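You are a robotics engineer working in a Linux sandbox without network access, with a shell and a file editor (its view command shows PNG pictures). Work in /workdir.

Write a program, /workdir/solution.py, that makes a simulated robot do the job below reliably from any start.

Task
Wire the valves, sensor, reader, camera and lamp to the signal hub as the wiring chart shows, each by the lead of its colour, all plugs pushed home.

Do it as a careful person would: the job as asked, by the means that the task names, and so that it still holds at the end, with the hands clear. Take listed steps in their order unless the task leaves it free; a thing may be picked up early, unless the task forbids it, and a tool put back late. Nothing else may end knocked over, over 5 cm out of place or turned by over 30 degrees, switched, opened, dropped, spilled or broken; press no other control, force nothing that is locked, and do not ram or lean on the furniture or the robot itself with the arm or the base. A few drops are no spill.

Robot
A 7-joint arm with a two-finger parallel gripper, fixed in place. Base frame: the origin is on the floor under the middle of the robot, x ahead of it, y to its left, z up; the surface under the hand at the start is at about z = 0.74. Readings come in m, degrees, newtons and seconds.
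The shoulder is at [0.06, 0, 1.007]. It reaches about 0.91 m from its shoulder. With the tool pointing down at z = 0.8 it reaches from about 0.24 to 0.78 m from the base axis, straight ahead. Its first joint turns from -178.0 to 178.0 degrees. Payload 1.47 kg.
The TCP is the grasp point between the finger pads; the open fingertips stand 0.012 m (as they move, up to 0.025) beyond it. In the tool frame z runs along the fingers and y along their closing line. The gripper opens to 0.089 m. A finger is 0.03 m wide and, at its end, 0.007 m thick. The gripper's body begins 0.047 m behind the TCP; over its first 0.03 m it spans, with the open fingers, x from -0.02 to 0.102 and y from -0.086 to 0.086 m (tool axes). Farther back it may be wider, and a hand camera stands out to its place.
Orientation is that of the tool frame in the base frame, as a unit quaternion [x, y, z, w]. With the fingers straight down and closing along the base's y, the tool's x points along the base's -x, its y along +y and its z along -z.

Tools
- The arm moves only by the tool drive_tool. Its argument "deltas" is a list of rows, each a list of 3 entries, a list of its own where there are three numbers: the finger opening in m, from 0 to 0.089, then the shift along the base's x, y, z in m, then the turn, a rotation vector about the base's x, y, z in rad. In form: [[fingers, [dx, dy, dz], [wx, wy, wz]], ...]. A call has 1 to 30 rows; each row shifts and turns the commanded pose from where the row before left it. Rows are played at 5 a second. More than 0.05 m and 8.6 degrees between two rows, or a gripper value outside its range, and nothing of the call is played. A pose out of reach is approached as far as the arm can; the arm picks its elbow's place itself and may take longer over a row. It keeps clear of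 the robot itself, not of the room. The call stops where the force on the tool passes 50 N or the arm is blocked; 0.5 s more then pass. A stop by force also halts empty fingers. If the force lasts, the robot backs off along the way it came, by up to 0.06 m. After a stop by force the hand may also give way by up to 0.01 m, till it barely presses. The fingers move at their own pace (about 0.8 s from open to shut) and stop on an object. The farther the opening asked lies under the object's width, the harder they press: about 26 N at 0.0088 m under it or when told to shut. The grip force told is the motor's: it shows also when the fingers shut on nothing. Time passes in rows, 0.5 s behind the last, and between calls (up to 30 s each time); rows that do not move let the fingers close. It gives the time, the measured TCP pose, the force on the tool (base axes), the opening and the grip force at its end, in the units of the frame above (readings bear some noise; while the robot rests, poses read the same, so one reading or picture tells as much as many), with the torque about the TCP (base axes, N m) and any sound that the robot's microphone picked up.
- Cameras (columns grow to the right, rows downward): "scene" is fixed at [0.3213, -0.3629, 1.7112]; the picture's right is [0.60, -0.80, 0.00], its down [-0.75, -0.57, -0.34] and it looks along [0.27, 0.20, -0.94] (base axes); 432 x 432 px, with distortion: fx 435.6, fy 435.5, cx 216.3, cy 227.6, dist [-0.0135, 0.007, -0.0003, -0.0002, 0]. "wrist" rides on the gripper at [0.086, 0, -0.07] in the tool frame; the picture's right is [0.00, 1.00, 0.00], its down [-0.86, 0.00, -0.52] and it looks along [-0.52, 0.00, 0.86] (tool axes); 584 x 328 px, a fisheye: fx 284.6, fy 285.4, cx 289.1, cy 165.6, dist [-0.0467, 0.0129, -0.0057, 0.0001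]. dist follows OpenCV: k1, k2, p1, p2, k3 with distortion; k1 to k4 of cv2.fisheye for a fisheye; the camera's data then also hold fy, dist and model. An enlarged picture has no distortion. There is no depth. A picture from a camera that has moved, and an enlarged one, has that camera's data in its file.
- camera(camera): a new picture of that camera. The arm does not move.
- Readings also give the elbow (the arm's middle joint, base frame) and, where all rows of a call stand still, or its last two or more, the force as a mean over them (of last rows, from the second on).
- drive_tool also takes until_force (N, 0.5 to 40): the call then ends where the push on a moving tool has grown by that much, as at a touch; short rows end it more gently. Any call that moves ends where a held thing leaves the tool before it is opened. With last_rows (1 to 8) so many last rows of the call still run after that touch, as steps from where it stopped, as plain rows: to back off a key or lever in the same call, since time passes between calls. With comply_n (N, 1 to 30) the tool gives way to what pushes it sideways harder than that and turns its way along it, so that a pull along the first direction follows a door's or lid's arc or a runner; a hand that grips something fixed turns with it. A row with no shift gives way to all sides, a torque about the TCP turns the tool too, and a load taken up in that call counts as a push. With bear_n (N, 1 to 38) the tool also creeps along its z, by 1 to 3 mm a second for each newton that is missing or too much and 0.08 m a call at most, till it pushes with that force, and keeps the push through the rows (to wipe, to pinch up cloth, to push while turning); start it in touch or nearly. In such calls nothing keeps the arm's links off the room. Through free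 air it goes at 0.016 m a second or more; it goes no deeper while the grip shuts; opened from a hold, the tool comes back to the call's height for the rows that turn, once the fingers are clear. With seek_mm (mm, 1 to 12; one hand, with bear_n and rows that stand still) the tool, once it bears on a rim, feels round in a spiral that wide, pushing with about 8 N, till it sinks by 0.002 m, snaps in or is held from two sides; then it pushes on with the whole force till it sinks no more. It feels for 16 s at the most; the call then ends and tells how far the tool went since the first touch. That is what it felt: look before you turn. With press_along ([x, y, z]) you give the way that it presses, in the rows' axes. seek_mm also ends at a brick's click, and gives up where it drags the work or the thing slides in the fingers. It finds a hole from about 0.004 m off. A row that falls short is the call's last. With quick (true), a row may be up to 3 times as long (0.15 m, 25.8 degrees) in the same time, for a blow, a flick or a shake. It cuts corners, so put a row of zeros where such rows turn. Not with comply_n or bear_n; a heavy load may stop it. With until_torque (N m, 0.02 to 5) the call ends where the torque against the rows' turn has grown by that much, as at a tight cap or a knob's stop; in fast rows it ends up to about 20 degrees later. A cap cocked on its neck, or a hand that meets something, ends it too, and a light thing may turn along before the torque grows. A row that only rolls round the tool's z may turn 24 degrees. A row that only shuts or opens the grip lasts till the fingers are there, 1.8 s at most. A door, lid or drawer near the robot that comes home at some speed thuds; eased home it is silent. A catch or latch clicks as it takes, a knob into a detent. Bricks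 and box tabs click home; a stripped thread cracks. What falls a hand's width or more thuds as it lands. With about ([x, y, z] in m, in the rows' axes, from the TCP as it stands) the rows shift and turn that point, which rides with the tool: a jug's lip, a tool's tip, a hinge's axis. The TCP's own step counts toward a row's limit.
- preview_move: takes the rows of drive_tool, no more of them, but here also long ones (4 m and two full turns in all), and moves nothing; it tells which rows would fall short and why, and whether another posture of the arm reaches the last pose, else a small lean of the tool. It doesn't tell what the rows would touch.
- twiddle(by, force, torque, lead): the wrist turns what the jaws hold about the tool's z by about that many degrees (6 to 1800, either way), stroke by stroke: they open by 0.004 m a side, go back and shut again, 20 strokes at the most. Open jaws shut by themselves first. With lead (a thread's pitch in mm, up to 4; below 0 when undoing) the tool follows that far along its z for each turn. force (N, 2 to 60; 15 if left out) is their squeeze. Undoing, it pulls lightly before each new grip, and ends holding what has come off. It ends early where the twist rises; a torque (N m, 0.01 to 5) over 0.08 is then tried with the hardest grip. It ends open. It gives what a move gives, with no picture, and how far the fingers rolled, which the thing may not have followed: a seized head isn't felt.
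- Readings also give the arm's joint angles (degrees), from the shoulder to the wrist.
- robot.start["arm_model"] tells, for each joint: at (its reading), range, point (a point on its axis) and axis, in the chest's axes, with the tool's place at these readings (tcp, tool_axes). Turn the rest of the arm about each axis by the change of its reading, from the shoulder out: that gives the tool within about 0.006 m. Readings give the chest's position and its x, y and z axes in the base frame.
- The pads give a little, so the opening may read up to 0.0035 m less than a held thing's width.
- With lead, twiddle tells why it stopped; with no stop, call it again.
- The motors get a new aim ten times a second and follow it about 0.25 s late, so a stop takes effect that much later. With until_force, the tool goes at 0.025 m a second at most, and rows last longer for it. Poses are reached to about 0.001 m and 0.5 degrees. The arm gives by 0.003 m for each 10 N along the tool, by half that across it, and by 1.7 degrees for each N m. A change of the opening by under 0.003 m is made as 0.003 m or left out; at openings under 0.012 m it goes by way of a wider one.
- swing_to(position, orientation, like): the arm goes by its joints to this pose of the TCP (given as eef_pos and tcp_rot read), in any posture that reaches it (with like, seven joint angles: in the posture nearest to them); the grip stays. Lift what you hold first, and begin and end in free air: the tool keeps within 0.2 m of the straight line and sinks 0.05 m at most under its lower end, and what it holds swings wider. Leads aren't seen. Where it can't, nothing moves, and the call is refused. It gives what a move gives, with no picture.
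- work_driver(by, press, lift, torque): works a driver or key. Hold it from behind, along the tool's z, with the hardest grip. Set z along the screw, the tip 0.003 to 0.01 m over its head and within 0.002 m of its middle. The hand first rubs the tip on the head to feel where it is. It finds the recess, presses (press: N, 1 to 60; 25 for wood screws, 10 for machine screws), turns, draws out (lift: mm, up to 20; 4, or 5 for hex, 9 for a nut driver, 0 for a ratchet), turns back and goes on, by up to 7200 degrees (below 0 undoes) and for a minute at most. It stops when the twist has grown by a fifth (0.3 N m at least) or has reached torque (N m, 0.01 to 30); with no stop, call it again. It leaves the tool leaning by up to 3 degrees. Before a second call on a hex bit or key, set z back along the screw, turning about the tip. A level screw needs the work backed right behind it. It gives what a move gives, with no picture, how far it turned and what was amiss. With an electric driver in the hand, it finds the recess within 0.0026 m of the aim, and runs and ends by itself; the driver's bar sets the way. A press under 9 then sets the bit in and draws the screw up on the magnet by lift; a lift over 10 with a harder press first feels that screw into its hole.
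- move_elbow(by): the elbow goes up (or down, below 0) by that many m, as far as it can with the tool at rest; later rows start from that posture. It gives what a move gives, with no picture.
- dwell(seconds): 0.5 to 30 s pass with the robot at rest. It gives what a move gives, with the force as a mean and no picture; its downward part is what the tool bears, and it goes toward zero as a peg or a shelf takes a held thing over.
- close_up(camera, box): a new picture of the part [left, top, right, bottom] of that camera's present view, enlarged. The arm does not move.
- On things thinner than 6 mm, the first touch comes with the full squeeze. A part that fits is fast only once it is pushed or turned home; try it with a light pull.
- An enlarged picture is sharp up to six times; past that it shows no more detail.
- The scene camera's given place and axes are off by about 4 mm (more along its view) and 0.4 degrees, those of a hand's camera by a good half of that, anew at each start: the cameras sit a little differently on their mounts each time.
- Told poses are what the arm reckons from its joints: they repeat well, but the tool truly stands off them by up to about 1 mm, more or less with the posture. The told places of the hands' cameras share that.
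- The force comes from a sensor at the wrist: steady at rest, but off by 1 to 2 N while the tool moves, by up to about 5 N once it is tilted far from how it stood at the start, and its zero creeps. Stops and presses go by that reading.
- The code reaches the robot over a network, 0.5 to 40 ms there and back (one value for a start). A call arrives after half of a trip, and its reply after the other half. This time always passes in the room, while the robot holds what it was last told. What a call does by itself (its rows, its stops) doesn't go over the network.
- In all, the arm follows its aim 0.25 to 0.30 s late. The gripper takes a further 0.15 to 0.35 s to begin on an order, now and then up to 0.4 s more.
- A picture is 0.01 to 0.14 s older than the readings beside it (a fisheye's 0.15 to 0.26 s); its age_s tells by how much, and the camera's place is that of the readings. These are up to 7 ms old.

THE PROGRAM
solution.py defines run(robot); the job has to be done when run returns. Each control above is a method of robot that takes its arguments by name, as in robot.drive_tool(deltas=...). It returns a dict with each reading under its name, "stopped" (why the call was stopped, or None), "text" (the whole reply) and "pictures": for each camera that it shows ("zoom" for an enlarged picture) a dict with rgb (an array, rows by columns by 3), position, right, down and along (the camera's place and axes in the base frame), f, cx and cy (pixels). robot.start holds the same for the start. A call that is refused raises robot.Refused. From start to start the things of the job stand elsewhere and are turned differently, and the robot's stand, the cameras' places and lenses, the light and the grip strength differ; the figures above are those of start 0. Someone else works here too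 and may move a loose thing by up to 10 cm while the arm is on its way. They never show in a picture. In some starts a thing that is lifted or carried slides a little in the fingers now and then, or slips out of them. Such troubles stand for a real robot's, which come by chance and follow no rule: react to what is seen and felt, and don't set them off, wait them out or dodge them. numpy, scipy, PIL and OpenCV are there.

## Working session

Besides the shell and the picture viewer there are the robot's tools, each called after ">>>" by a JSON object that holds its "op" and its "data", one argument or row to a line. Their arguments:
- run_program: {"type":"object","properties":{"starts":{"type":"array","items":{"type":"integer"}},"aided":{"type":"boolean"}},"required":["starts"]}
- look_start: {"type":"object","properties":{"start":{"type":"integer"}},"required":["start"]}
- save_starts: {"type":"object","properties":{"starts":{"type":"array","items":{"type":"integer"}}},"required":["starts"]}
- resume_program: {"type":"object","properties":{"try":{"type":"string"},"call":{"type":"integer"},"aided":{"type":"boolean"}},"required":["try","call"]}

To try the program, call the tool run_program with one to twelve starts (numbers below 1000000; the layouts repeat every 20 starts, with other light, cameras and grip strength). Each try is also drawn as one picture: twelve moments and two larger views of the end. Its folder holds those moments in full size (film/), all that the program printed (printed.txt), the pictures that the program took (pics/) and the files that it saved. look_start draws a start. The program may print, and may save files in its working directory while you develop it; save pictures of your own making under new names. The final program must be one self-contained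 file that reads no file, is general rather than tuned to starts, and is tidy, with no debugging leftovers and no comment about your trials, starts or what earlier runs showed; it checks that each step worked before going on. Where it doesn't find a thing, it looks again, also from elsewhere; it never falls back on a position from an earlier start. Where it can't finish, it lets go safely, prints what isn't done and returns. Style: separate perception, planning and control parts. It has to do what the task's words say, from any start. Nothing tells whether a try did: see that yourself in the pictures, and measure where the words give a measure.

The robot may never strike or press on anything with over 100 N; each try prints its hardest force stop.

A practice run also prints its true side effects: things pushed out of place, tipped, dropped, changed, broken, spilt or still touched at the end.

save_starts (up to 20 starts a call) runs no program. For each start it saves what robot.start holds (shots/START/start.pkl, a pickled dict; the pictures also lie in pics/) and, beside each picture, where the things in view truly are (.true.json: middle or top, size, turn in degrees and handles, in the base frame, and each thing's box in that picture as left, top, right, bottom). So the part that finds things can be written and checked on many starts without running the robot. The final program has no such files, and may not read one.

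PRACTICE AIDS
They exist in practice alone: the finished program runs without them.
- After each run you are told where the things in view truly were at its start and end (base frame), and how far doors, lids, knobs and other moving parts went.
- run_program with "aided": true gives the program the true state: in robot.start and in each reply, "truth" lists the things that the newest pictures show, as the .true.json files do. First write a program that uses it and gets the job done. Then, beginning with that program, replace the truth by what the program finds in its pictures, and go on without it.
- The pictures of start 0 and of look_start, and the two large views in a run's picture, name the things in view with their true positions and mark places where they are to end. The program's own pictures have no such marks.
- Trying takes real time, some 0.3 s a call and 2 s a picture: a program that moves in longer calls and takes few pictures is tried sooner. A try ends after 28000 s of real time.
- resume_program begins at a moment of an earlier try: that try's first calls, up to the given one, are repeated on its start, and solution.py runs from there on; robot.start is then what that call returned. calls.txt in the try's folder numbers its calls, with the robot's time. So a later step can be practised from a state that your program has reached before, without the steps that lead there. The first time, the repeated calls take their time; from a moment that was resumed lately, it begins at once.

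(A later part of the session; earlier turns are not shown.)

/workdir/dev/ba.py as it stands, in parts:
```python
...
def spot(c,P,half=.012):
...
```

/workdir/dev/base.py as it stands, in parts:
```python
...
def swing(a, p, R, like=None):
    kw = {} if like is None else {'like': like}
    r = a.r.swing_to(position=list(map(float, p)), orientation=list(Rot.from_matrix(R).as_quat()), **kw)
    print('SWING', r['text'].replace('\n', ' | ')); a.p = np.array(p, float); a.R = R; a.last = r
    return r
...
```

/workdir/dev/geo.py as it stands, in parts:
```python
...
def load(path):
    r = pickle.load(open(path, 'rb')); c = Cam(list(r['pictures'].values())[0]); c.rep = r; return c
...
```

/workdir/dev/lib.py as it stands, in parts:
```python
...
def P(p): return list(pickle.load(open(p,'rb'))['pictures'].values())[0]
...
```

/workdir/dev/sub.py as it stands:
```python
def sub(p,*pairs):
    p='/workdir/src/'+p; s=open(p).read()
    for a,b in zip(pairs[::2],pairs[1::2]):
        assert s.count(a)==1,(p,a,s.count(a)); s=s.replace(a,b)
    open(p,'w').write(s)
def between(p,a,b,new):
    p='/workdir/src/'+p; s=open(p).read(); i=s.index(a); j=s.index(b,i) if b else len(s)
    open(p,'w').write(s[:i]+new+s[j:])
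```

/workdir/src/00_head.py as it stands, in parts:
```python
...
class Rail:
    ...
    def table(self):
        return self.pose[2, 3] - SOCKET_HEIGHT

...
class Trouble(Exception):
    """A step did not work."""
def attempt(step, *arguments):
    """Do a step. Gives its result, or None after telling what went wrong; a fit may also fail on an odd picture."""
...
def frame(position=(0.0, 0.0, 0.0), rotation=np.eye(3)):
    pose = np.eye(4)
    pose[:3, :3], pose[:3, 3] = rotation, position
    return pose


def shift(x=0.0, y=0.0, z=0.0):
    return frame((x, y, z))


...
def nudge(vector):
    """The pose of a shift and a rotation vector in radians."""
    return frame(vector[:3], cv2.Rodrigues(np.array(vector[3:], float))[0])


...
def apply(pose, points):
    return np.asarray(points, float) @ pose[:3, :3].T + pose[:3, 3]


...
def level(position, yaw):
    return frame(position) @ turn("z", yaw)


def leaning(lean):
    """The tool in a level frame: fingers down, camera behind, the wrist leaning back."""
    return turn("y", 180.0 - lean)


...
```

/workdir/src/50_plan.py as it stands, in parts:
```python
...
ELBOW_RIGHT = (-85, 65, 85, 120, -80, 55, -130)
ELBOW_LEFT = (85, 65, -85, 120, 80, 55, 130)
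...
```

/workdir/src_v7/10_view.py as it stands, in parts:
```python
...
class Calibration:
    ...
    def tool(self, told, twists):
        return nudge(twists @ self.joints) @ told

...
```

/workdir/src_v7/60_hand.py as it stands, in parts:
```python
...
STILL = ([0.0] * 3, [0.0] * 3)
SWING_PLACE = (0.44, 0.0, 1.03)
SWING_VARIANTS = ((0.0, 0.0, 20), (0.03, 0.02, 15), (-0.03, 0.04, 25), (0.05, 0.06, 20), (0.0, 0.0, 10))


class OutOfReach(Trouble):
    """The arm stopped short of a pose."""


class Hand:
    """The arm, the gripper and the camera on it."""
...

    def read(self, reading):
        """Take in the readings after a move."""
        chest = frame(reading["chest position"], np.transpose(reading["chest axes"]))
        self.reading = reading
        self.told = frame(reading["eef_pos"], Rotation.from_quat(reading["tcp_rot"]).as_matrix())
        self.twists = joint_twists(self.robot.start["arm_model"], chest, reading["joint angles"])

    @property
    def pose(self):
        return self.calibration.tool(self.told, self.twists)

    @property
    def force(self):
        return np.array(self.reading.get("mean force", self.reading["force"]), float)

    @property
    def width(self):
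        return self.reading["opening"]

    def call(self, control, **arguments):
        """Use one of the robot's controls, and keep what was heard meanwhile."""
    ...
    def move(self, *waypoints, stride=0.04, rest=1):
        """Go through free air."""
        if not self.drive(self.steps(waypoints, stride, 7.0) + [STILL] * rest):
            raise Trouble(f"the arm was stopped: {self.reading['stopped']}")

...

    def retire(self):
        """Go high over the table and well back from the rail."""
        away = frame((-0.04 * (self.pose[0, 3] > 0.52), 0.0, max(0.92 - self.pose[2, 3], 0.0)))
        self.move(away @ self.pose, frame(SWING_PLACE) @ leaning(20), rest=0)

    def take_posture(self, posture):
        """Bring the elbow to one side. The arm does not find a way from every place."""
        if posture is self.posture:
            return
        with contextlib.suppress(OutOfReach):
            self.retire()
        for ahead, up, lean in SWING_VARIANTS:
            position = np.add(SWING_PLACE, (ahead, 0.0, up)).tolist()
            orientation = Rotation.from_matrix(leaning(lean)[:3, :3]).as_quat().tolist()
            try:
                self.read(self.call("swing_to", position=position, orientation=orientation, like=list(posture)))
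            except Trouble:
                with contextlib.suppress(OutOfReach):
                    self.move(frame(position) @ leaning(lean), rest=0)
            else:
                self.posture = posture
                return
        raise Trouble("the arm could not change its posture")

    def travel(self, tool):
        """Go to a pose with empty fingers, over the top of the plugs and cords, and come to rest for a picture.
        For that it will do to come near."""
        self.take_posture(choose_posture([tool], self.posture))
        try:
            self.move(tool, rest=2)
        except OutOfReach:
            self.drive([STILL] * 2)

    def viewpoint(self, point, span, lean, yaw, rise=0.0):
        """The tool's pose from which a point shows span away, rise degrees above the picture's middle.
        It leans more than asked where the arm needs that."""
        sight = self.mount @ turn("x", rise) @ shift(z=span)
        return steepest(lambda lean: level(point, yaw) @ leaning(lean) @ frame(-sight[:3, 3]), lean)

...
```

```bash
cd /workdir/dev && cat > t53.py <<'E'
import re,glob,sys,numpy as np,collections
rows=[]
for f in sorted(glob.glob('../runs/0*/printed.txt')):
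    if f<'../runs/014': continue
    last=None;t0=0
    for l in open(f):
        m=re.search(r'#(\d+) (\w+).* t=([\d.]+) .* j\[([^\]]*)\](.*)',l)
        if not m: continue
        j=[int(a) for a in m[4].split()]; t=float(m[3])
        if m[2]=='swing_to': rows.append((f.split('/')[2],int(m[1]),last,j,round(t-t0,1),re.search(r"'position': (\[.*?\])",l)[1],re.sub(r'stops so far: \d+','',m[5]).strip()[:70]))
        last=j;t0=t
print(len(rows))
c=collections.defaultdict(list)
for r in rows:
    if r[2] is None: continue
    key=(tuple(np.round(np.array(r[2])[[0,2,6]]/25).astype(int)*25),tuple(np.round(np.array(r[3])[[0,2,6]]/25).astype(int)*25),r[5]); c[key].append(r)
for k,v in sorted(c.items()): print(len(v),v[0][2],'->',v[0][3],k[2],'dt',np.percentile([x[4] for x in v],[0,50,100]),[x for x in v if x[6]])
E
python t53.py | cut -c1-330; grep -n "blocked" ../runs/016_start7/printed.txt | cut -c1-500; grep -c "leant" ../runs/*/printed.txt | grep -v ":0"; grep -B1 "#486 swing" ../runs/021_start127/printed.txt | cut -c1-200;  grep -c refused ../runs/02*/printed.txt
```

```text
445
60 [-122, 51, 137, 141, -44, 66, -145] -> [91, 82, -132, 137, 68, 98, 127] [0.44, 0.0, 1.03] dt [ 6.9  8.  10.6] []
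1 [-120, 53, 136, 141, -46, 68, -144] -> [103, 54, -128, 128, 49, 80, 141] [0.47, 0.0, 1.05] dt [8. 8. 8.] []
4 [-133, 45, 143, 142, -36, 60, -151] -> [91, 81, -132, 138, 68, 98, 127] [0.44, 0.0, 1.03] dt [7.7 9.1 9.5] []
6 [-111, 61, 133, 140, -53, 75, -138] -> [91, 80, -132, 138, 68, 97, 127] [0.44, 0.0, 1.03] dt [ 6.8  8.4 10.8] []
2 [-96, 77, 131, 138, -65, 92, -129] -> [-108, 64, 132, 139, -56, 79, -135] [0.44, 0.0, 1.03] dt [1.  1.4 1.8] []
1 [-109, 62, 132, 140, -55, 77, -136] -> [-6, 38, 75, 114, -62, 141, 7] [0.44, 0.0, 1.03] dt [4.5 4.5 4.5] [('021_start127', 486, [-109, 62, 132, 140, -55, 77, -136], [-6, 38, 75, 114, -62, 141, 7], 4.5, '[0.44, 0.0, 1.03]', 'the wrist leant on something, up to 68 N |  | stopped: the arm was blo')]
100 [-107, 65, 132, 139, -57, 80, -135] -> [92, 81, -132, 138, 68, 97, 127] [0.44, 0.0, 1.03] dt [ 7.   8.4 10.8] []
4 [-76, -67, 49, 139, 58, 82, 134] -> [91, 81, -132, 138, 68, 97, 127] [0.44, 0.0, 1.03] dt [5.2  5.25 5.6 ] []
1 [-38, -41, 31, 143, 28, 56, 158] -> [92, 80, -132, 138, 68, 97, 127] [0.44, 0.0, 1.03] dt [4.4 4.4 4.4] []
9 [-32, -39, 26, 144, 24, 54, 161] -> [92, 80, -132, 138, 67, 97, 128] [0.44, 0.0, 1.03] dt [4.3 4.4 4.4] []
13 [-21, -37, 18, 144, 16, 52, 168] -> [91, 81, -132, 138, 68, 97, 127] [0.44, 0.0, 1.03] dt [4.3 4.4 4.5] []
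10 [22, -37, -19, 144, -17, 52, -167] -> [92, 81, -132, 138, 68, 97, 127] [0.44, 0.0, 1.03] dt [6.3  6.45 7.3 ] []
4 [31, -39, -26, 144, -23, 54, -162] -> [92, 81, -132, 138, 68, 97, 127] [0.44, 0.0, 1.03] dt [6.3  6.35 6.4 ] []
11 [57, -51, -43, 141, -43, 66, -146] -> [91, 81, -132, 138, 68, 97, 127] [0.44, 0.0, 1.03] dt [6.  6.1 6.2] []
17 [87, 85, -133, 137, 71, 103, 126] -> [-108, 64, 132, 139, -56, 78, -136] [0.44, 0.0, 1.03] dt [ 7.3  7.9 12.2] []
9 [66, -59, -47, 140, -51, 73, -140] -> [91, 81, -132, 138, 68, 98, 127] [0.44, 0.0, 1.03] dt [5.8 5.9 6.1] []
4 [71, -62, -48, 139, -54, 77, -137] -> [92, 80, -132, 138, 68, 97, 128] [0.44, 0.0, 1.03] dt [5.9 5.9 5.9] []
35 [89, 84, -132, 137, 70, 100, 126] -> [-100, 56, 127, 128, -51, 82, -139] [0.47, 0.0, 1.05] dt [7.2 8.7 9.2] []
146 [108, 63, -132, 139, 56, 78, 136] -> [-108, 64, 132, 139, -56, 79, -136] [0.44, 0.0, 1.03] dt [ 7.2  8.8 12.1] []
8 [92, 80, -131, 138, 68, 96, 128] -> [92, 80, -132, 138, 67, 96, 128] [0.44, 0.0, 1.03] dt [0.7 0.8 0.8] []
222:    #119 drive_tool 11 {'until_force': 3.0} 6.5s t=275.7 (570.0,-262.9,801.7 y21.0 p-1.6 r-81.1) F[ 0.2 -0.2 -0.2] o19.2 j[ 66 113 -66 123  66   7 149] the wrist leant on something, up to 56 N | hardest press of base, trunk or arm so far: 56 N | stops so far: 1 | stopped in row 6: the arm was blocked (hand on something outside); the commanded pose is now the measured one STOPPED stopped in row 6: the arm was blocked (hand on something outside); the commanded pose is now the measured one
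../runs/016_start7/printed.txt:3
../runs/021_start127/printed.txt:1
    #485 drive_tool 10 {} 2.8s t=940.0 (439.8,0.6,1030.2 y0.2 p-20.3 r-0.5) F[-1.1 -0.2  0.2] o22.9 j[-109   62  132  140  -55   77 -136] 
    #486 swing_to 0 {'position': [0.44, 0.0, 1.03], 'like': [85, 65, -85, 120, 80, 55, 130]} 6.2s t=944.5 (384.6,140.5,1012.4 y-148.6 p-62.9 r68.0) F[-1.8  0.1  0.4] o22.9 j[ -6  38  75 114 -62 141   
../runs/020_start107/printed.txt:0
../runs/020_start113/printed.txt:0
../runs/020_start119/printed.txt:0
../runs/020_start120/printed.txt:0
../runs/020_start121/printed.txt:0
../runs/020_start123/printed.txt:0
../runs/020_start124/printed.txt:0
../runs/020_start126/printed.txt:0
../runs/020_start129/printed.txt:0
../runs/020_start130/printed.txt:0
../runs/020_start134/printed.txt:0
../runs/020_start138/printed.txt:0
../runs/021_start107/printed.txt:0
../runs/021_start114/printed.txt:0
../runs/021_start122/printed.txt:0
../runs/021_start125/printed.txt:0
../runs/021_start127/printed.txt:0
../runs/021_start128/printed.txt:0
../runs/021_start131/printed.txt:0
../runs/021_start132/printed.txt:0
../runs/021_start133/printed.txt:0
../runs/021_start134/printed.txt:0
../runs/021_start136/printed.txt:0
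../runs/021_start139/printed.txt:0
```

```bash
cd /workdir/dev && cat > t54.py <<'E'
from lib import *
M=pickle.load(open('../shots/0/start.pkl','rb'))['arm_model']
def fk(q):
    T=shift(z=1.007); pts=[]
    for a,p,ax,qq in zip(M['at'],M['point'],M['axis'],q):
        pts.append(apply(T,p)); T=T@nudge([*p,*np.array(ax)*np.radians(qq-a)])@frame(np.negative(p))
    return T@frame(M['tcp'],np.array(M['tool_axes']).T),np.array(pts)
if __name__=='__main__':
    T,p=fk([-6,38,75,114,-62,141,7]); print(T,p,apply(T,(.086,0,-.07)))
    R=np.array([-108,64,132,139,-56,79,-136]); L=np.array([92,81,-132,138,68,97,127]); L2=np.array([108,63,-132,139,56,78,136])
    for via in ([0,-37,0,144,0,50,0],[22,-37,-19,144,-17,52,-167],[-22,-37,19,144,17,52,167],[0,-25,0,130,0,65,0],[0,-15,0,120,0,70,0],[0,0,0,100,0,70,0]):
        V,_=fk(via); print(via,V[:3,3],V[:3,2],V[:3,0])
        for a in (R,L,L2):
            A=fk(a)[0][:3,3]; P=np.array([fk(a+(np.array(via)-a)*t)[0][:3,3] for t in np.linspace(0,1,41)])
            d=V[:3,3]-A; u=np.clip((P-A)@d/(d@d),0,1); print('   off %.3f sink %.3f maxx %.3f'%(np.linalg.norm(P-A-u[:,None]*d,axis=1).max(),min(A[2],V[2,3])-P[:,2].min(),P[:,0].max()))
E
python t54.py
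```

```text
[[ 0.3827  0.9058  0.1818  0.3833]
 [ 0.2214  0.1012 -0.9699  0.1348]
 [-0.897   0.4114 -0.1618  1.0091]
 [ 0.      0.      0.      1.    ]] [[ 0.06    0.      1.007 ]
 [ 0.06    0.      1.007 ]
 [ 0.2395 -0.0188  1.2378]
 [ 0.2555  0.0304  1.2294]
 [ 0.3181  0.3584  1.1205]
 [ 0.3181  0.3584  1.1205]
 [ 0.3561  0.2801  1.0333]] [0.4035 0.2217 0.9433]
[0, -37, 0, 144, 0, 50, 0] [0.4422 0.     1.049 ] [ 0.3906 -0.0001 -0.9206] [0.9206 0.0001 0.3906]
   off 0.259 sink 0.240 maxx 0.442
   off 0.280 sink 0.245 maxx 0.442
   off 0.258 sink 0.239 maxx 0.443
[22, -37, -19, 144, -17, 52, -167] [ 0.4412 -0.0048  1.0304] [ 0.3474 -0.0076 -0.9377] [-0.9377  0.0016 -0.3474]
   off 0.264 sink 0.247 maxx 0.441
   off 0.271 sink 0.227 maxx 0.441
   off 0.247 sink 0.224 maxx 0.443
[-22, -37, 19, 144, 17, 52, 167] [0.4412 0.0047 1.0304] [ 0.3473  0.0075 -0.9377] [-0.9377 -0.0019 -0.3473]
   off 0.248 sink 0.224 maxx 0.441
   off 0.288 sink 0.259 maxx 0.441
   off 0.262 sink 0.246 maxx 0.443
[0, -25, 0, 130, 0, 65, 0] [0.4524 0.     1.0511] [ 0.1735 -0.0001 -0.9848] [0.9848 0.0001 0.1735]
   off 0.238 sink 0.224 maxx 0.452
   off 0.260 sink 0.231 maxx 0.452
   off 0.238 sink 0.223 maxx 0.452
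[0, -15, 0, 120, 0, 70, 0] [0.483  0.0001 1.0505] [ 0.087  -0.0001 -0.9962] [0.9962 0.0001 0.087 ]
   off 0.227 sink 0.217 maxx 0.483
   off 0.251 sink 0.228 maxx 0.483
   off 0.226 sink 0.217 maxx 0.483
[0, 0, 0, 100, 0, 70, 0] [0.581  0.0001 1.087 ] [ 0.1735 -0.     -0.9848] [0.9848 0.0002 0.1735]
   off 0.207 sink 0.203 maxx 0.581
   off 0.237 sink 0.224 maxx 0.581
   off 0.205 sink 0.201 maxx 0.581
```

```bash
cd /workdir/dev && cat > t55.py <<'E'
from t54 import *
S=[[-122,51,137,141,-44,66,-145],[-133,45,143,142,-36,60,-151],[-96,77,131,138,-65,92,-129],[-108,64,132,139,-56,79,-136],[-76,-67,49,139,58,82,134],[-38,-41,31,143,28,56,158],[22,-37,-19,144,-17,52,-167],[57,-51,-43,141,-43,66,-146],[71,-62,-48,139,-54,77,-137],[87,85,-133,137,71,103,126],[108,63,-132,139,56,78,136]]
for j1,j4,j6 in ((100,105,60),(110,110,60),(110,115,55),(110,120,55),(100,115,65)):
    V,_=fk([j1,0,-j1,j4,0,j6,0]); print(j1,j4,j6,V[:3,3],V[:3,2]); out=''
    for a in np.array(S):
        s=np.sign(a[0]); via=np.array([s*j1,0,-s*j1,j4,0,j6,0])
        A=fk(a)[0][:3,3]; P=np.array([fk(a+(via-a)*t)[0][:3,3] for t in np.linspace(0,1,41)])
        d=V[:3,3]-A; u=np.clip((P-A)@d/(d@d),0,1); out+=' %.0f/%.0f'%(1e3*np.linalg.norm(P-A-u[:,None]*d,axis=1).max(),1e3*(min(A[2],V[2,3])-P[:,2].min()))
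    print(out)
E
python t55.py; for d in ../runs/021*; do echo -n "$(grep -c swing_to $d/printed.txt) "; done; cat ../build.sh
```

```text
100 105 60 [0.6006 0.0002 1.0675] [ 0.2588 -0.0001 -0.9659]
 39/23 39/23 39/21 38/25 78/62 64/44 58/37 71/54 77/62 46/18 38/26
110 110 60 [0.5785 0.0001 1.0259] [ 0.1737 -0.0001 -0.9848]
 25/22 26/24 28/10 24/16 105/97 77/75 69/67 89/86 101/92 38/5 24/16
110 115 55 [0.5733 0.0001 0.9957] [ 0.1737 -0.0001 -0.9848]
 28/10 27/12 41/1 33/5 111/81 76/62 68/55 91/71 106/77 52/0 32/5
110 120 55 [0.545  0.0001 0.9567] [ 0.0872 -0.0001 -0.9962]
 30/2 27/3 50/0 39/0 111/61 69/45 60/40 85/53 103/57 62/0 38/0
100 115 65 [0.5316 0.0001 0.9787] [ 0.     -0.0001 -1.    ]
 40/18 37/18 55/11 47/14 85/50 58/41 51/37 68/46 80/48 65/8 47/14
5 10 10 10 7 10 10 4 10 10 1 10 #!/bin/bash
cd /workdir; cat src/*.py > solution.py
if [ "$1" != final ]; then cat dev/tail.py >> solution.py; fi
if [ -n "$2" ]; then cat "$2" >> solution.py; fi
python -c "import ast;ast.parse(open('solution.py').read())" && wc -l solution.py
```

```bash
cd /workdir/dev && cat >> t55.py <<'E'
print()
for j4,j6 in ((115,65),(120,60),(105,75)):
    V,_=fk([0,0,0,j4,0,j6,0]); print(j4,j6,V[:3,3],V[:3,2]); out=''
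    for a in np.array(S):
        j1=(a[0]-a[2])/2; via=np.array([j1,0,-j1,j4,0,j6,0])
        A=fk(a)[0][:3,3]; P=np.array([fk(a+(via-a)*t)[0][:3,3] for t in np.linspace(0,1,41)])
        d=V[:3,3]-A; u=np.clip((P-A)@d/(d@d),0,1); out+=' %.0f/%.0f'%(1e3*np.linalg.norm(P-A-u[:,None]*d,axis=1).max(),1e3*(min(A[2],V[2,3])-P[:,2].min()))
    print(out)
E
python t55.py | tail -7
python - <<'E'
from sub import *
sub('60_hand.py','''SWING_VARIANTS = ((0.0, 0.0, 20), (0.03, 0.02, 15), (-0.03, 0.04, 25), (0.05, 0.06, 20), (0.0, 0.0, 10))
''','''SWING_VARIANTS = ((0.0, 0.0, 20), (0.03, 0.02, 15), (-0.03, 0.04, 25), (0.05, 0.06, 20), (0.0, 0.0, 10))
UPRIGHT_PLACE = (0.5316, 0.0, 0.9787)
''')
between('60_hand.py','    def take_posture','    def travel','''    def swing(self, tool, like):
        self.read(self.call("swing_to", position=tool[:3, 3].tolist(), like=list(map(float, like)),
                            orientation=Rotation.from_matrix(tool[:3, :3]).as_quat().tolist()))
        if self.reading["stopped"]:
            raise Trouble(f"the arm was stopped: {self.reading['stopped']}")

    def take_posture(self, posture):
        """Bring the elbow to one side. On the way the upper arm stands upright and turns on the spot,
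        so that the hand stays clear of the arm."""
        if posture is self.posture:
            return
        self.posture = None
        with contextlib.suppress(OutOfReach):
            self.retire()
        for joints in (self.reading["joint angles"], posture):
            spin = (joints[0] - joints[2]) / 2
            self.swing(level(UPRIGHT_PLACE, 180) @ leaning(0), (spin, 0, -spin, 115, 0, 65, 0))
        self.swing(frame(SWING_PLACE) @ leaning(20), posture)
        self.posture = posture

''')
E
cat > x_swing.py <<'E'
def _run(robot):
    hand = Hand(robot)
    first = int(robot.start["joint angles"][1]) % 2
    for i in range(12):
        attempt(hand.take_posture, (ELBOW_LEFT, ELBOW_RIGHT)[(i + first) % 2])
        hand.travel(hand.viewpoint((0.68, [-.3, .3, -.1, .1][i % 4] * (1 - 2 * first), 0.75), 0.25, 5, 0))
E
cd .. && ./build.sh dev dev/x_swing.py
```

```text
115 65 [0.5317 0.0001 0.9786] [-0.0001 -0.0001 -1.    ]
 5/-0 6/-0 30/-0 15/-0 17/-0 8/-0 9/-0 4/-0 12/-0 45/-0 15/-0
120 60 [0.5239 0.0001 0.949 ] [-0.0001 -0.0001 -1.    ]
 6/-0 1/-0 42/-0 24/-0 27/-0 4/-0 7/-0 6/-0 21/-0 59/-0 23/-0
105 75 [0.5394 0.0001 1.0394] [-0.0001 -0.0001 -1.    ]
 18/0 18/0 6/5 10/3 10/4 18/0 14/0 18/0 12/3 15/6 12/4
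2176 solution.py
```

>>> {"op": "run_program", "data": {
  "starts": [0,1,2,3,4,5],
  "aided": true
}}

```text
start 0: the program ran to its end; ended at 225 s after 60 calls; force stops 0; side effects: none; picture: runs/022_start0/film.png
truly, at the start (base frame, m): red lead middle [0.487, 0.058, 0.743]; red plug middle [0.596, 0.048, 0.747], turned -107.0 degrees; red plug middle [0.602, 0.024, 0.747], turned -101.0 degrees; blue lead middle [0.542, 0.125, 0.743]; blue plug middle [0.653, 0.168, 0.747], turned -82.0 degrees; blue plug middle [0.66, 0.116, 0.747], turned -82.0 degrees; yellow lead middle [0.527, -0.035, 0.743]; yellow plug middle [0.646, -0.015, 0.747], turned -93.0 degrees; yellow plug middle [0.643, -0.067, 0.747], turned -93.0 degrees; black lead middle [0.498, -0.149, 0.743]; black plug middle [0.61, -0.108, 0.747], turned -82.0 degrees; black plug middle [0.616, -0.159, 0.747], turned -82.0 degrees; green lead middle [0.54, -0.42, 0.743]; green plug middle [0.645, -0.365, 0.747], turned -75.0 degrees; green plug middle [0.658, -0.415, 0.747], turned -75.0 degrees; purple lead middle [0.472, -0.25, 0.743]
truly, at the end (base frame, m): red lead middle [0.487, 0.058, 0.743]; red plug middle [0.596, 0.048, 0.747], turned -107.0 degrees; red plug middle [0.602, 0.024, 0.747], turned -101.0 degrees; blue lead middle [0.542, 0.125, 0.743]; blue plug middle [0.653, 0.168, 0.747], turned -82.0 degrees; blue plug middle [0.66, 0.116, 0.747], turned -82.0 degrees; yellow lead middle [0.527, -0.035, 0.743]; yellow plug middle [0.646, -0.015, 0.747], turned -93.0 degrees; yellow plug middle [0.643, -0.067, 0.747], turned -93.0 degrees; black lead middle [0.498, -0.149, 0.743]; black plug middle [0.61, -0.108, 0.747], turned -82.0 degrees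; black plug middle [0.616, -0.159, 0.747], turned -82.0 degrees; green lead middle [0.54, -0.42, 0.743]; green plug middle [0.645, -0.365, 0.747], turned -75.0 degrees; green plug middle [0.658, -0.415, 0.747], turned -75.0 degrees; purple lead middle [0.472, -0.25, 0.743]
32] o88.7 j[ 49  73 -95  99  77  89 129] 
    #56 drive_tool 8 {} 1.5s t=209.6 (439.5,0.7,1030.5 y-0.2 p-19.9 r0.0) F[-0.6  0.4 -0.3] o88.7 j[  92   80 -132  138   67   97  128] 
    #57 swing_to 0 {'position': [0.5316, 0.0, 0.9787], 'like': [111.75, 0.0, -111.75, 115.0, 0.0, 65.0, 0.0]} 3.0s t=212.8 (532.1,0.2,979.4 y-179.8 p-0.1 r-0.3) F[-0.1  0.1 -0.2] o88.7 j[ 104    0 -104  115    0   65    0] 
    #58 swing_to 0 {'position': [0.5316, 0.0, 0.9787], 'like': [-85.0, 0.0, 85.0, 115.0, 0.0, 65.0, 0.0]} 3.0s t=217.1 (531.8,-0.3,979.1 y-180.0 p0.2 r0.1) F[-0.3 -0.1 -0.2] o88.7 j[ 103    1 -104  115    0   65    0] 
    #59 swing_to 0 {'position': [0.44, 0.0, 1.03], 'like': [-85.0, 65.0, 85.0, 120.0, -80.0, 55.0, -130.0]} 4.8s t=222.6 (440.2,-0.4,1030.0 y0.1 p-20.0 r-0.0) F[-0.1  0.5 -0.2] o88.7 j[-107   64  132  140  -56   79 -136] 
    #60 drive_tool 9 {} 2.4s t=225.0 (624.7,99.8,889.7 y-0.1 p-5.2 r-0.2) F[ 0.45  0.29 -0.4 ] o88.7 j[ -48   52   78  101  -57   71 -135] 
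                                                                                                                                                                                                                                                                                                                                                                                                                                                                                                                                                                                                                                                                                                                                                                                                                                                                                                                                                                                                                                                                                                                                                                                                                                                                                                                                                                                                                                                                                                                                                            
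END 163 s real

start 1: the program ran to its end; ended at 213 s after 60 calls; force stops 0; side effects: none; picture: runs/022_start1/film.png
truly, at the start (base frame, m): red lead middle [0.475, 0.049, 0.743]; red plug middle [0.583, 0.097, 0.747], turned -79.0 degrees; red plug middle [0.593, 0.046, 0.747], turned -79.0 degrees; blue lead middle [0.543, 0.14, 0.743]; blue plug middle [0.646, 0.198, 0.747], turned -74.0 degrees; blue plug middle [0.661, 0.148, 0.747], turned -74.0 degrees; yellow lead middle [0.535, -0.016, 0.743]; yellow plug middle [0.655, 0.002, 0.747], turned -94.0 degrees; yellow plug middle [0.651, -0.049, 0.747], turned -94.0 degrees; black lead middle [0.522, -0.128, 0.743]; black plug middle [0.64, -0.12, 0.747], turned -99.0 degrees; black plug middle [0.632, -0.171, 0.747], turned -99.0 degrees; green lead middle [0.465, -0.379, 0.743]; green plug middle [0.569, -0.321, 0.747], turned -73.0 degrees; green plug middle [0.583, -0.371, 0.747], turned -73.0 degrees; purple lead middle [0.534, -0.224, 0.743]
truly, at the end (base frame, m): red lead middle [0.475, 0.049, 0.743]; red plug middle [0.583, 0.097, 0.747], turned -79.0 degrees; red plug middle [0.593, 0.046, 0.747], turned -79.0 degrees; blue lead middle [0.543, 0.14, 0.743]; blue plug middle [0.646, 0.198, 0.747], turned -74.0 degrees; blue plug middle [0.661, 0.148, 0.747], turned -74.0 degrees; yellow lead middle [0.535, -0.016, 0.743]; yellow plug middle [0.655, 0.002, 0.747], turned -94.0 degrees; yellow plug middle [0.651, -0.049, 0.747], turned -94.0 degrees; black lead middle [0.522, -0.128, 0.743]; black plug middle [0.64, -0.12, 0.747], turned -99.0 degrees; black plug middle [0.632, -0.171, 0.747], turned -99.0 degrees; green lead middle [0.465, -0.379, 0.743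]; green plug middle [0.569, -0.321, 0.747], turned -73.0 degrees; green plug middle [0.583, -0.371, 0.747], turned -73.0 degrees; purple lead middle [0.534, -0.224, 0.743]
54 -0.39] o89.0 j[ 50  74 -96 100  77  89 129] 
    #56 drive_tool 8 {} 1.5s t=196.9 (440.1,0.9,1030.3 y0.0 p-20.0 r-0.2) F[-0.3 -0.3 -0.3] o89.0 j[  92   80 -132  138   67   96  128] 
    #57 swing_to 0 {'position': [0.5316, 0.0, 0.9787], 'like': [112.0, 0.0, -112.0, 115.0, 0.0, 65.0, 0.0]} 2.5s t=200.2 (531.5,0.0,978.8 y-179.8 p0.1 r0.2) F[ 0.  -0.4 -0.2] o89.0 j[ 102    1 -102  115    0   65    0] 
    #58 swing_to 0 {'position': [0.5316, 0.0, 0.9787], 'like': [-85.0, 0.0, 85.0, 115.0, 0.0, 65.0, 0.0]} 2.5s t=204.5 (531.5,0.0,978.8 y-179.9 p0.2 r0.2) F[-0.1 -0.2 -0.1] o89.0 j[ 102    1 -102  115    1   65    0] 
    #59 swing_to 0 {'position': [0.44, 0.0, 1.03], 'like': [-85.0, 65.0, 85.0, 120.0, -80.0, 55.0, -130.0]} 5.8s t=210.1 (440.6,0.0,1030.0 y0.1 p-20.0 r-0.0) F[-0.1 -0.2 -0.2] o89.0 j[-107   64  132  139  -56   79 -136] 
    #60 drive_tool 9 {} 2.4s t=212.5 (623.8,100.5,889.3 y-0.0 p-4.9 r0.1) F[ 0.45 -0.15 -0.74] o89.0 j[ -48   52   78  101  -57   71 -136] 
                                                                                                                                                                                                                                                                                                                                                                                                                                                                                                                                                                                                                                                                                                                                                                                                                                                                                                                                                                                                                                                                                                                                                                                                                                                                                           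                                                                                                                                                                                                                                                                 
END 154 s real

start 2: the program ran to its end; ended at 220 s after 60 calls; force stops 0; side effects: none; picture: runs/022_start2/film.png
truly, at the start (base frame, m): red lead middle [0.446, 0.216, 0.743]; red plug middle [0.564, 0.225, 0.747], turned -99.0 degrees; red plug middle [0.556, 0.173, 0.747], turned -99.0 degrees; blue lead middle [0.547, 0.266, 0.743]; blue plug middle [0.644, 0.311, 0.747], turned -61.0 degrees; blue plug middle [0.67, 0.266, 0.747], turned -61.0 degrees; yellow lead middle [0.537, 0.123, 0.743]; yellow plug middle [0.652, 0.161, 0.747], turned -84.0 degrees; yellow plug middle [0.657, 0.109, 0.747], turned -84.0 degrees; black lead middle [0.482, 0.027, 0.743]; black plug middle [0.6, 0.043, 0.747], turned -95.0 degrees; black plug middle [0.595, -0.009, 0.747], turned -95.0 degrees; green lead middle [0.532, -0.226, 0.743]; green plug middle [0.647, -0.197, 0.747], turned -88.0 degrees; green plug middle [0.649, -0.249, 0.747], turned -88.0 degrees; purple lead middle [0.495, -0.099, 0.743]
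truly, at the end (base frame, m): red lead middle [0.446, 0.216, 0.743]; red plug middle [0.564, 0.225, 0.747], turned -99.0 degrees; red plug middle [0.556, 0.173, 0.747], turned -99.0 degrees; blue lead middle [0.547, 0.266, 0.743]; blue plug middle [0.644, 0.311, 0.747], turned -61.0 degrees; blue plug middle [0.67, 0.266, 0.747], turned -61.0 degrees; yellow lead middle [0.537, 0.123, 0.743]; yellow plug middle [0.652, 0.161, 0.747], turned -84.0 degrees; yellow plug middle [0.657, 0.109, 0.747], turned -84.0 degrees; black lead middle [0.482, 0.027, 0.743]; black plug middle [0.6, 0.043, 0.747], turned -95.0 degrees; black plug middle [0.595, -0.009, 0.747], turned -95.0 degrees; green lead middle [0.532, -0.226, 0.743]; green plug middle [0.647, -0.197, 0.747], turned -88.0 degrees; green plug middle [0.649, -0.249, 0.747], turned -88.0 degrees; purple lead middle [0.495, -0.099, 0.743]
2   78  100  -57   71 -135] 
    #56 drive_tool 8 {} 1.9s t=203.5 (439.8,-0.2,1029.8 y0.1 p-19.9 r-0.1) F[-0.2  0.2 -0.3] o88.8 j[-108   63  132  140  -55   78 -136] 
    #57 swing_to 0 {'position': [0.5316, 0.0, 0.9787], 'like': [-120.05000000000001, 0.0, 120.05000000000001, 115.0, 0.0, 65.0, 0.0]} 3.4s t=206.9 (531.4,0.0,978.5 y-179.9 p-0.1 r-0.0) F[-0.2  0.3  0.2] o88.8 j[-110    0  110  115    0   65    0] 
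    #58 swing_to 0 {'position': [0.5316, 0.0, 0.9787], 'like': [85.0, 0.0, -85.0, 115.0, 0.0, 65.0, 0.0]} 3.2s t=211.4 (531.4,-0.2,977.7 y-179.9 p-0.1 r-0.1) F[0.  0.2 0.1] o88.8 j[-110    0  110  115    0   65    0] 
    #59 swing_to 0 {'position': [0.44, 0.0, 1.03], 'like': [85.0, 65.0, -85.0, 120.0, 80.0, 55.0, 130.0]} 4.7s t=217.4 (439.5,0.1,1030.0 y0.0 p-19.8 r0.0) F[ 0.1 -0.1 -0.6] o88.8 j[  92   80 -132  138   67   97  127] 
    #60 drive_tool 9 {} 2.4s t=219.8 (625.6,-100.2,889.6 y0.1 p-5.2 r0.2) F[ 0.45  0.24 -0.33] o88.8 j[ 49  74 -95  99  77  89 129] 
                                                                                                                                                                                                                                                                                                                                                                                                                                                                                                                                                                                                                                                                                                                                                                                                                                                                                                                                                                                                                                                                                                                                                                                                                                                                                                                                                                                                                                                                                                                                                            
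END 158 s real

start 3: the program ran to its end; ended at 227 s after 60 calls; force stops 0; side effects: none; picture: runs/022_start3/film.png
truly, at the start (base frame, m): red lead middle [0.444, 0.106, 0.743]; red plug middle [0.562, 0.119, 0.747], turned -97.0 degrees; red plug middle [0.556, 0.067, 0.747], turned -97.0 degrees; blue lead middle [0.542, 0.192, 0.743]; blue plug middle [0.656, 0.225, 0.747], turned -87.0 degrees; blue plug middle [0.659, 0.173, 0.747], turned -87.0 degrees; yellow lead middle [0.541, -0.007, 0.743]; yellow plug middle [0.652, 0.042, 0.747], turned -78.0 degrees; yellow plug middle [0.662, -0.009, 0.747], turned -78.0 degrees; black lead middle [0.517, -0.137, 0.744]; black plug middle [0.604, -0.053, 0.747], turned -59.0 degrees; black plug middle [0.631, -0.107, 0.748], turned -60.0 degrees; green lead middle [0.531, -0.297, 0.743]; green plug middle [0.649, -0.308, 0.747], turned -108.0 degrees; green plug middle [0.633, -0.357, 0.747], turned -108.0 degrees; purple lead middle [0.535, -0.149, 0.745]
truly, at the end (base frame, m): red lead middle [0.444, 0.106, 0.743]; red plug middle [0.562, 0.119, 0.747], turned -97.0 degrees; red plug middle [0.556, 0.067, 0.747], turned -97.0 degrees; blue lead middle [0.542, 0.192, 0.743]; blue plug middle [0.656, 0.225, 0.747], turned -87.0 degrees; blue plug middle [0.659, 0.173, 0.747], turned -87.0 degrees; yellow lead middle [0.541, -0.007, 0.743]; yellow plug middle [0.652, 0.042, 0.747], turned -78.0 degrees; yellow plug middle [0.662, -0.009, 0.747], turned -78.0 degrees; black lead middle [0.517, -0.137, 0.744]; black plug middle [0.604, -0.053, 0.747], turned -59.0 degrees; black plug middle [0.631, -0.107, 0.748], turned -60.0 degrees; green lead middle [0.531, -0.297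, 0.743]; green plug middle [0.649, -0.308, 0.747], turned -108.0 degrees; green plug middle [0.633, -0.357, 0.747], turned -108.0 degrees; purple lead middle [0.535, -0.149, 0.745]
 0.54 -0.1  -0.01] o88.8 j[ -48   52   78  101  -57   70 -136] 
    #56 drive_tool 8 {} 1.9s t=210.6 (440.9,0.3,1030.3 y0.4 p-19.8 r-0.1) F[0.1 0.  0.5] o88.8 j[-108   63  132  139  -55   78 -136] 
    #57 swing_to 0 {'position': [0.5316, 0.0, 0.9787], 'like': [-119.95, 0.0, 119.95, 115.0, 0.0, 65.0, 0.0]} 2.7s t=214.0 (531.9,0.7,979.0 y179.9 p0.0 r0.0) F[-0.2 -0.1  0.2] o88.8 j[-109    0  109  115    0   65    0] 
    #58 swing_to 0 {'position': [0.5316, 0.0, 0.9787], 'like': [85.0, 0.0, -85.0, 115.0, 0.0, 65.0, 0.0]} 2.7s t=218.6 (532.0,0.4,978.8 y180.0 p0.0 r0.0) F[0.1 0.  0.1] o88.8 j[-109    0  109  115    0   65    0] 
    #59 swing_to 0 {'position': [0.44, 0.0, 1.03], 'like': [85.0, 65.0, -85.0, 120.0, 80.0, 55.0, 130.0]} 4.5s t=224.4 (440.1,0.5,1029.8 y0.0 p-20.0 r0.0) F[-0.1  0.2  0.7] o88.8 j[  92   80 -132  138   68   97  128] 
    #60 drive_tool 9 {} 2.3s t=226.8 (624.5,-99.8,890.4 y0.1 p-4.9 r-0.1) F[ 0.74 -0.15 -0.02] o88.8 j[ 49  73 -95  99  76  89 129] 
                                                                                                                                                                                                                                                                                                                                                                                                                                                                                                                                                                                                                                                                                                                                                                                                                                                                                                                                                                                                                                                                                                                                                                                                                                                                                  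                                                                                                                                                                                                                                                                          
END 168 s real

start 4: the program ran to its end; ended at 242 s after 64 calls; force stops 0; side effects: none; picture: runs/022_start4/film.png
truly, at the start (base frame, m): red lead middle [0.527, -0.026, 0.744]; red plug middle [0.634, 0.025, 0.747], turned -74.0 degrees; red plug middle [0.643, -0.018, 0.747], turned -76.0 degrees; blue lead middle [0.475, 0.089, 0.743]; blue plug middle [0.584, 0.136, 0.747], turned -79.0 degrees; blue plug middle [0.594, 0.085, 0.747], turned -79.0 degrees; yellow lead middle [0.521, -0.087, 0.744]; yellow plug middle [0.637, -0.069, 0.747], turned -93.0 degrees; yellow plug middle [0.64, -0.117, 0.747], turned -92.0 degrees; black lead middle [0.513, -0.22, 0.743]; black plug middle [0.615, -0.159, 0.747], turned -72.0 degrees; black plug middle [0.631, -0.208, 0.747], turned -72.0 degrees; green lead middle [0.513, -0.414, 0.743]; green plug middle [0.624, -0.372, 0.747], turned -82.0 degrees; green plug middle [0.631, -0.424, 0.747], turned -82.0 degrees; purple lead middle [0.505, -0.322, 0.743]
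truly, at the end (base frame, m): red lead middle [0.527, -0.026, 0.744]; red plug middle [0.634, 0.025, 0.747], turned -74.0 degrees; red plug middle [0.643, -0.018, 0.747], turned -76.0 degrees; blue lead middle [0.475, 0.089, 0.743]; blue plug middle [0.584, 0.136, 0.747], turned -79.0 degrees; blue plug middle [0.594, 0.085, 0.747], turned -79.0 degrees; yellow lead middle [0.521, -0.087, 0.744]; yellow plug middle [0.637, -0.069, 0.747], turned -93.0 degrees; yellow plug middle [0.64, -0.117, 0.747], turned -92.0 degrees; black lead middle [0.513, -0.22, 0.743]; black plug middle [0.615, -0.159, 0.747], turned -72.0 degrees; black plug middle [0.631, -0.208, 0.747], turned -72.0 degrees; green lead middle [0.513, -0.414, 0.743]; green plug middle [0.624, -0.372, 0.747], turned -82.0 degrees; green plug middle [0.631, -0.424, 0.747], turned -82.0 degrees; purple lead middle [0.505, -0.322, 0.743]
-48   52   78  101  -57   70 -136] 
    #59 drive_tool 8 {} 2.6s t=225.8 (440.4,0.4,1029.4 y0.2 p-19.8 r-0.3) F[ 0.4 -0.2  0. ] o88.9 j[-108   63  132  140  -55   78 -136] 
    #60 swing_to 0 {'position': [0.5316, 0.0, 0.9787], 'like': [-120.10000000000001, 0.0, 120.10000000000001, 115.0, 0.0, 65.0, 0.0]} 3.2s t=229.1 (532.5,0.3,978.9 y179.8 p0.0 r0.1) F[ 0.   0.3 -0.2] o88.9 j[-111    0  111  115    0   65    0] 
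    #61 swing_to 0 {'position': [0.5316, 0.0, 0.9787], 'like': [85.0, 0.0, -85.0, 115.0, 0.0, 65.0, 0.0]} 4.2s t=233.7 (532.1,0.7,978.4 y179.9 p0.0 r0.1) F[-0.4 -0.1  0.3] o88.9 j[-110    0  110  115    0   65    0] 
    #62 swing_to 0 {'position': [0.44, 0.0, 1.03], 'like': [85.0, 65.0, -85.0, 120.0, 80.0, 55.0, 130.0]} 4.6s t=239.7 (440.9,0.5,1030.1 y-0.0 p-19.9 r0.2) F[0.1 0.1 0.1] o88.9 j[  92   80 -132  137   67   97  128] 
    #63 drive_tool 9 {} 2.4s t=242.1 (624.1,-99.2,889.4 y0.2 p-5.0 r-0.1) F[ 0.85 -0.42 -0.04] o88.9 j[ 49  73 -95  99  77  89 129] 
                                                                                                                                                                                                                                                                                                                                                                                                                                                                                                                                                                                                                                                                                                                                                                                                                                                                                                                                                                                                                                                                                                                                                                                                                                                                                                                                                                                                                                                                                                                                                            
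END 180 s real

start 5: the program ran to its end; ended at 223 s after 60 calls; force stops 0; side effects: none; picture: runs/022_start5/film.png
truly, at the start (base frame, m): red lead middle [0.518, 0.137, 0.743]; red plug middle [0.636, 0.124, 0.747], turned -109.0 degrees; red plug middle [0.619, 0.075, 0.747], turned -109.0 degrees; blue lead middle [0.543, 0.222, 0.743]; blue plug middle [0.654, 0.264, 0.747], turned -82.0 degrees; blue plug middle [0.661, 0.213, 0.747], turned -82.0 degrees; yellow lead middle [0.533, 0.012, 0.743]; yellow plug middle [0.653, 0.029, 0.747], turned -94.0 degrees; yellow plug middle [0.649, -0.023, 0.747], turned -94.0 degrees; black lead middle [0.54, -0.111, 0.743]; black plug middle [0.648, -0.076, 0.747], turned -77.0 degrees; black plug middle [0.66, -0.127, 0.747], turned -77.0 degrees; green lead middle [0.479, -0.359, 0.743]; green plug middle [0.58, -0.296, 0.747], turned -71.0 degrees; green plug middle [0.597, -0.346, 0.747], turned -71.0 degrees; purple lead middle [0.461, -0.168, 0.743]
truly, at the end (base frame, m): red lead middle [0.518, 0.137, 0.743]; red plug middle [0.636, 0.124, 0.747], turned -109.0 degrees; red plug middle [0.619, 0.075, 0.747], turned -109.0 degrees; blue lead middle [0.543, 0.222, 0.743]; blue plug middle [0.654, 0.264, 0.747], turned -82.0 degrees; blue plug middle [0.661, 0.213, 0.747], turned -82.0 degrees; yellow lead middle [0.533, 0.012, 0.743]; yellow plug middle [0.653, 0.029, 0.747], turned -94.0 degrees; yellow plug middle [0.649, -0.023, 0.747], turned -94.0 degrees; black lead middle [0.54, -0.111, 0.743]; black plug middle [0.648, -0.076, 0.747], turned -77.0 degrees; black plug middle [0.66, -0.127, 0.747], turned -77.0 degrees; green lead middle [0.479, -0.359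, 0.743]; green plug middle [0.58, -0.296, 0.747], turned -71.0 degrees; green plug middle [0.597, -0.346, 0.747], turned -71.0 degrees; purple lead middle [0.461, -0.168, 0.743]
-0.17 -0.03] o88.7 j[ 50  73 -95  99  77  89 129] 
    #56 drive_tool 8 {} 1.9s t=206.3 (441.1,-1.1,1030.0 y-0.1 p-20.0 r-0.1) F[0.5 0.3 0.2] o88.7 j[  92   80 -132  138   68   96  128] 
    #57 swing_to 0 {'position': [0.5316, 0.0, 0.9787], 'like': [111.65, 0.0, -111.65, 115.0, 0.0, 65.0, 0.0]} 3.7s t=210.4 (531.6,-0.4,978.5 y180.0 p0.1 r0.0) F[ 0.4  0.  -0.1] o88.7 j[ 104    0 -104  115    0   65    0] 
    #58 swing_to 0 {'position': [0.5316, 0.0, 0.9787], 'like': [-85.0, 0.0, 85.0, 115.0, 0.0, 65.0, 0.0]} 2.9s t=214.8 (531.5,-0.1,978.3 y180.0 p0.0 r0.0) F[0.5 0.3 0.2] o88.7 j[ 103    0 -104  115    0   65    0] 
    #59 swing_to 0 {'position': [0.44, 0.0, 1.03], 'like': [-85.0, 65.0, 85.0, 120.0, -80.0, 55.0, -130.0]} 4.2s t=220.4 (440.0,-0.2,1030.2 y0.1 p-20.2 r-0.0) F[0.3 0.2 0.1] o88.7 j[-107   64  132  140  -56   79 -136] 
    #60 drive_tool 9 {} 2.5s t=222.8 (624.3,100.6,888.9 y-0.1 p-4.9 r-0.1) F[ 0.99  0.37 -0.09] o88.7 j[ -48   52   78  101  -57   71 -136] 
                                                                                                                                                                                                                                                                                                                                                                                                                                                                                                                                                                                                                                                                                                                                                                                                                                                                                                                                                                                                                                                                                                                                                                                                                                                                                     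                                                                                                                                                                                                                                                                       
END 163 s real
```

```bash
cd /workdir/dev && cat > t56.py <<'E'
import re,glob,sys,numpy as np,collections
c=collections.defaultdict(list)
for f in sorted(glob.glob(f'../runs/{sys.argv[1]}*/printed.txt')):
    last=None;t0=0
    for l in open(f):
        if l.startswith('Setback'): print(f[8:20],l.strip()[:300])
        m=re.search(r'#(\d+) (\w+).* t=([\d.]+) .* j\[([^\]]*)\](.*)',l)
        if not m: continue
        j=[int(a) for a in m[4].split()]; t=float(m[3])
        if m[2]=='swing_to': c[(tuple(np.round(np.array(last)[[0,1,6]]/40).astype(int)),tuple(np.round(np.array(j)[[0,1,6]]/40).astype(int)),re.search(r"'like': \[(-?)",l)[1])].append((last,j,round(t-t0,1),m[5].strip()))
        last=j;t0=t
for k,v in sorted(c.items()): print(len(v),v[0][0],'->',v[0][1],k[2],'dt',np.percentile([x[2] for x in v],[0,25,50,75,100]).round(1),[x for x in v if x[3]])
E
python t56.py 022
```

```text
022_start4/p Setback: the robot refused: it found no way there; nothing moved.
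32 [-112, -1, 112, 115, 1, 66, -1] -> [-112, 0, 112, 115, -1, 65, 0]  dt [4.4 4.5 4.5 4.6 4.6] []
1 [-110, 0, 110, 115, 0, 65, 0] -> [-88, -80, 48, 138, 67, 97, 127]  dt [5.6 5.6 5.6 5.6 5.6] []
31 [-112, 0, 112, 115, -1, 65, 0] -> [92, 80, -132, 138, 67, 97, 127]  dt [5.5 5.8 6.  6.2 8.1] []
32 [-107, 64, 132, 139, -56, 79, -136] -> [-112, -1, 112, 115, 1, 66, -1] - dt [3.3 3.4 3.4 3.4 4.2] []
1 [-88, -80, 48, 138, 67, 97, 128] -> [-68, 0, 68, 115, 0, 65, 0] - dt [3.2 3.2 3.2 3.2 3.2] []
1 [-68, 0, 68, 115, 0, 65, 0] -> [-107, 64, 132, 139, -56, 79, -136] - dt [3.4 3.4 3.4 3.4 3.4] []
1 [-68, 0, 68, 115, 0, 65, 0] -> [-68, 0, 68, 115, 0, 65, 0] - dt [1. 1. 1. 1. 1.] []
1 [-16, -36, 14, 144, 12, 52, 170] -> [-11, 0, 11, 115, 0, 65, 0] - dt [4. 4. 4. 4. 4.] []
1 [-11, 0, 11, 115, 0, 65, 0] -> [-108, 64, 132, 140, -56, 78, -136] - dt [3.5 3.5 3.5 3.5 3.5] []
2 [15, 0, -15, 115, 0, 65, 0] -> [15, 0, -15, 115, 0, 65, 0] - dt [2.1 2.2 2.4 2.6 2.7] []
1 [22, -37, -19, 144, -16, 52, -167] -> [15, 0, -15, 115, 0, 65, 0]  dt [4. 4. 4. 4. 4.] []
2 [55, -50, -42, 141, -42, 64, -147] -> [44, 0, -44, 115, 0, 65, 0]  dt [3.6 3.6 3.6 3.6 3.6] []
2 [52, 0, -52, 115, 0, 65, 0] -> [-108, 64, 132, 140, -56, 79, -136] - dt [4.4 4.5 4.6 4.6 4.7] []
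4 [48, 0, -48, 115, 0, 65, 0] -> [48, 0, -48, 115, 0, 65, 0]  dt [1.2 1.3 1.3 1.3 1.3] []
2 [52, 0, -53, 115, 0, 65, 0] -> [52, 0, -52, 115, 0, 65, 0] - dt [3.2 3.2 3.3 3.4 3.4] []
4 [48, 0, -48, 115, 0, 65, 0] -> [92, 81, -132, 138, 68, 97, 127]  dt [3.2 3.3 3.3 3.3 3.3] []
3 [68, -60, -47, 140, -52, 74, -138] -> [52, 0, -53, 115, 0, 65, 0]  dt [3.4 3.4 3.4 3.4 3.5] []
1 [62, -56, -45, 141, -49, 70, -141] -> [48, 0, -48, 115, 0, 65, 0]  dt [3.5 3.5 3.5 3.5 3.5] []
32 [91, 81, -132, 138, 68, 98, 128] -> [104, 0, -104, 115, 0, 65, 0]  dt [3.2 3.2 3.3 3.3 4.1] []
31 [104, 0, -104, 115, 1, 65, 0] -> [-108, 64, 132, 140, -56, 79, -136] - dt [5.3 5.4 5.7 6.2 7.3] []
1 [105, 0, -105, 115, 0, 65, 0] -> [72, -63, -48, 140, -55, 78, -136] - dt [5.9 5.9 5.9 5.9 5.9] []
32 [104, 0, -104, 115, 0, 65, 0] -> [104, 0, -104, 115, 1, 65, 0] - dt [4.3 4.3 4.4 4.4 4.4] []
```

```bash
cd /workdir/dev && python - <<'E'
from sub import *
between('60_hand.py','SWING_PLACE =','\n\nclass OutOfReach','''REST_PLACE = (0.44, 0.0, 1.03)
UPRIGHT_PLACE = (0.5316, 0.0, 0.9787)
TURNING_PLACE = (0.61, 0.0, 0.94)
''')
between('60_hand.py','    def retire','    def travel','''    def rise_to(self, tool):
        """Go up and back from the rail, and on to a pose high over the table."""
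        away = frame((-0.04 * (self.pose[0, 3] > 0.52), 0.0, max(0.92 - self.pose[2, 3], 0.0)))
        self.move(away @ self.pose, tool, rest=0)

    def retire(self):
        self.rise_to(frame(REST_PLACE) @ leaning(20))

    def swing(self, tool, like):
        self.read(self.call("swing_to", position=tool[:3, 3].tolist(), like=list(map(float, like)),
                            orientation=Rotation.from_matrix(tool[:3, :3]).as_quat().tolist()))
        if self.reading["stopped"]:
            raise Trouble(f"the arm was stopped: {self.reading['stopped']}")

    def unfold(self):
        """Swing the upper arm through the upright to where the first joint has room for the whole table."""
        with contextlib.suppress(OutOfReach):
            self.retire()
        spin = (self.joints[0] - self.joints[2]) / 2
        self.swing(level(UPRIGHT_PLACE, 180) @ leaning(0), (spin, 0, -spin, 115, 0, 65, 0))
        self.swing(frame(REST_PLACE) @ leaning(20), ELBOW_LEFT if spin > 0 else ELBOW_RIGHT)

    def take_posture(self, posture):
        """Bring the elbow to one side. It goes over when the hand makes a full turn on the spot."""
        if posture is self.posture:
            return
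        if self.joints[1] < 0:
            self.unfold()
        self.posture = None
        self.rise_to(frame(TURNING_PLACE) @ leaning(0))
        if self.joints[6] * posture[6] < 0:
            yaws = -np.sign(posture[6]) * np.array([120, 240, 360])
            self.move(*(level(TURNING_PLACE, yaw) @ leaning(0) for yaw in yaws), rest=0)
        self.posture = posture

''')
sub('60_hand.py','''    @property
    def width(self):''','''    @property
    def joints(self):
        return self.reading["joint angles"]

    @property
    def width(self):''')
E
cat > x_swing.py <<'E'
def _run(robot):
    hand = Hand(robot)
    first = int(robot.start["joint angles"][1]) % 2
    for i in range(6):
        attempt(hand.take_posture, (ELBOW_LEFT, ELBOW_RIGHT)[(i + first) % 2])
        hand.travel(hand.viewpoint((0.68, [-.3, .3, -.1, .1][i % 4] * (1 - 2 * first), 0.75), 0.25, 5, 0))
E
cd .. && ./build.sh dev dev/x_swing.py
```

```text
2190 solution.py
```

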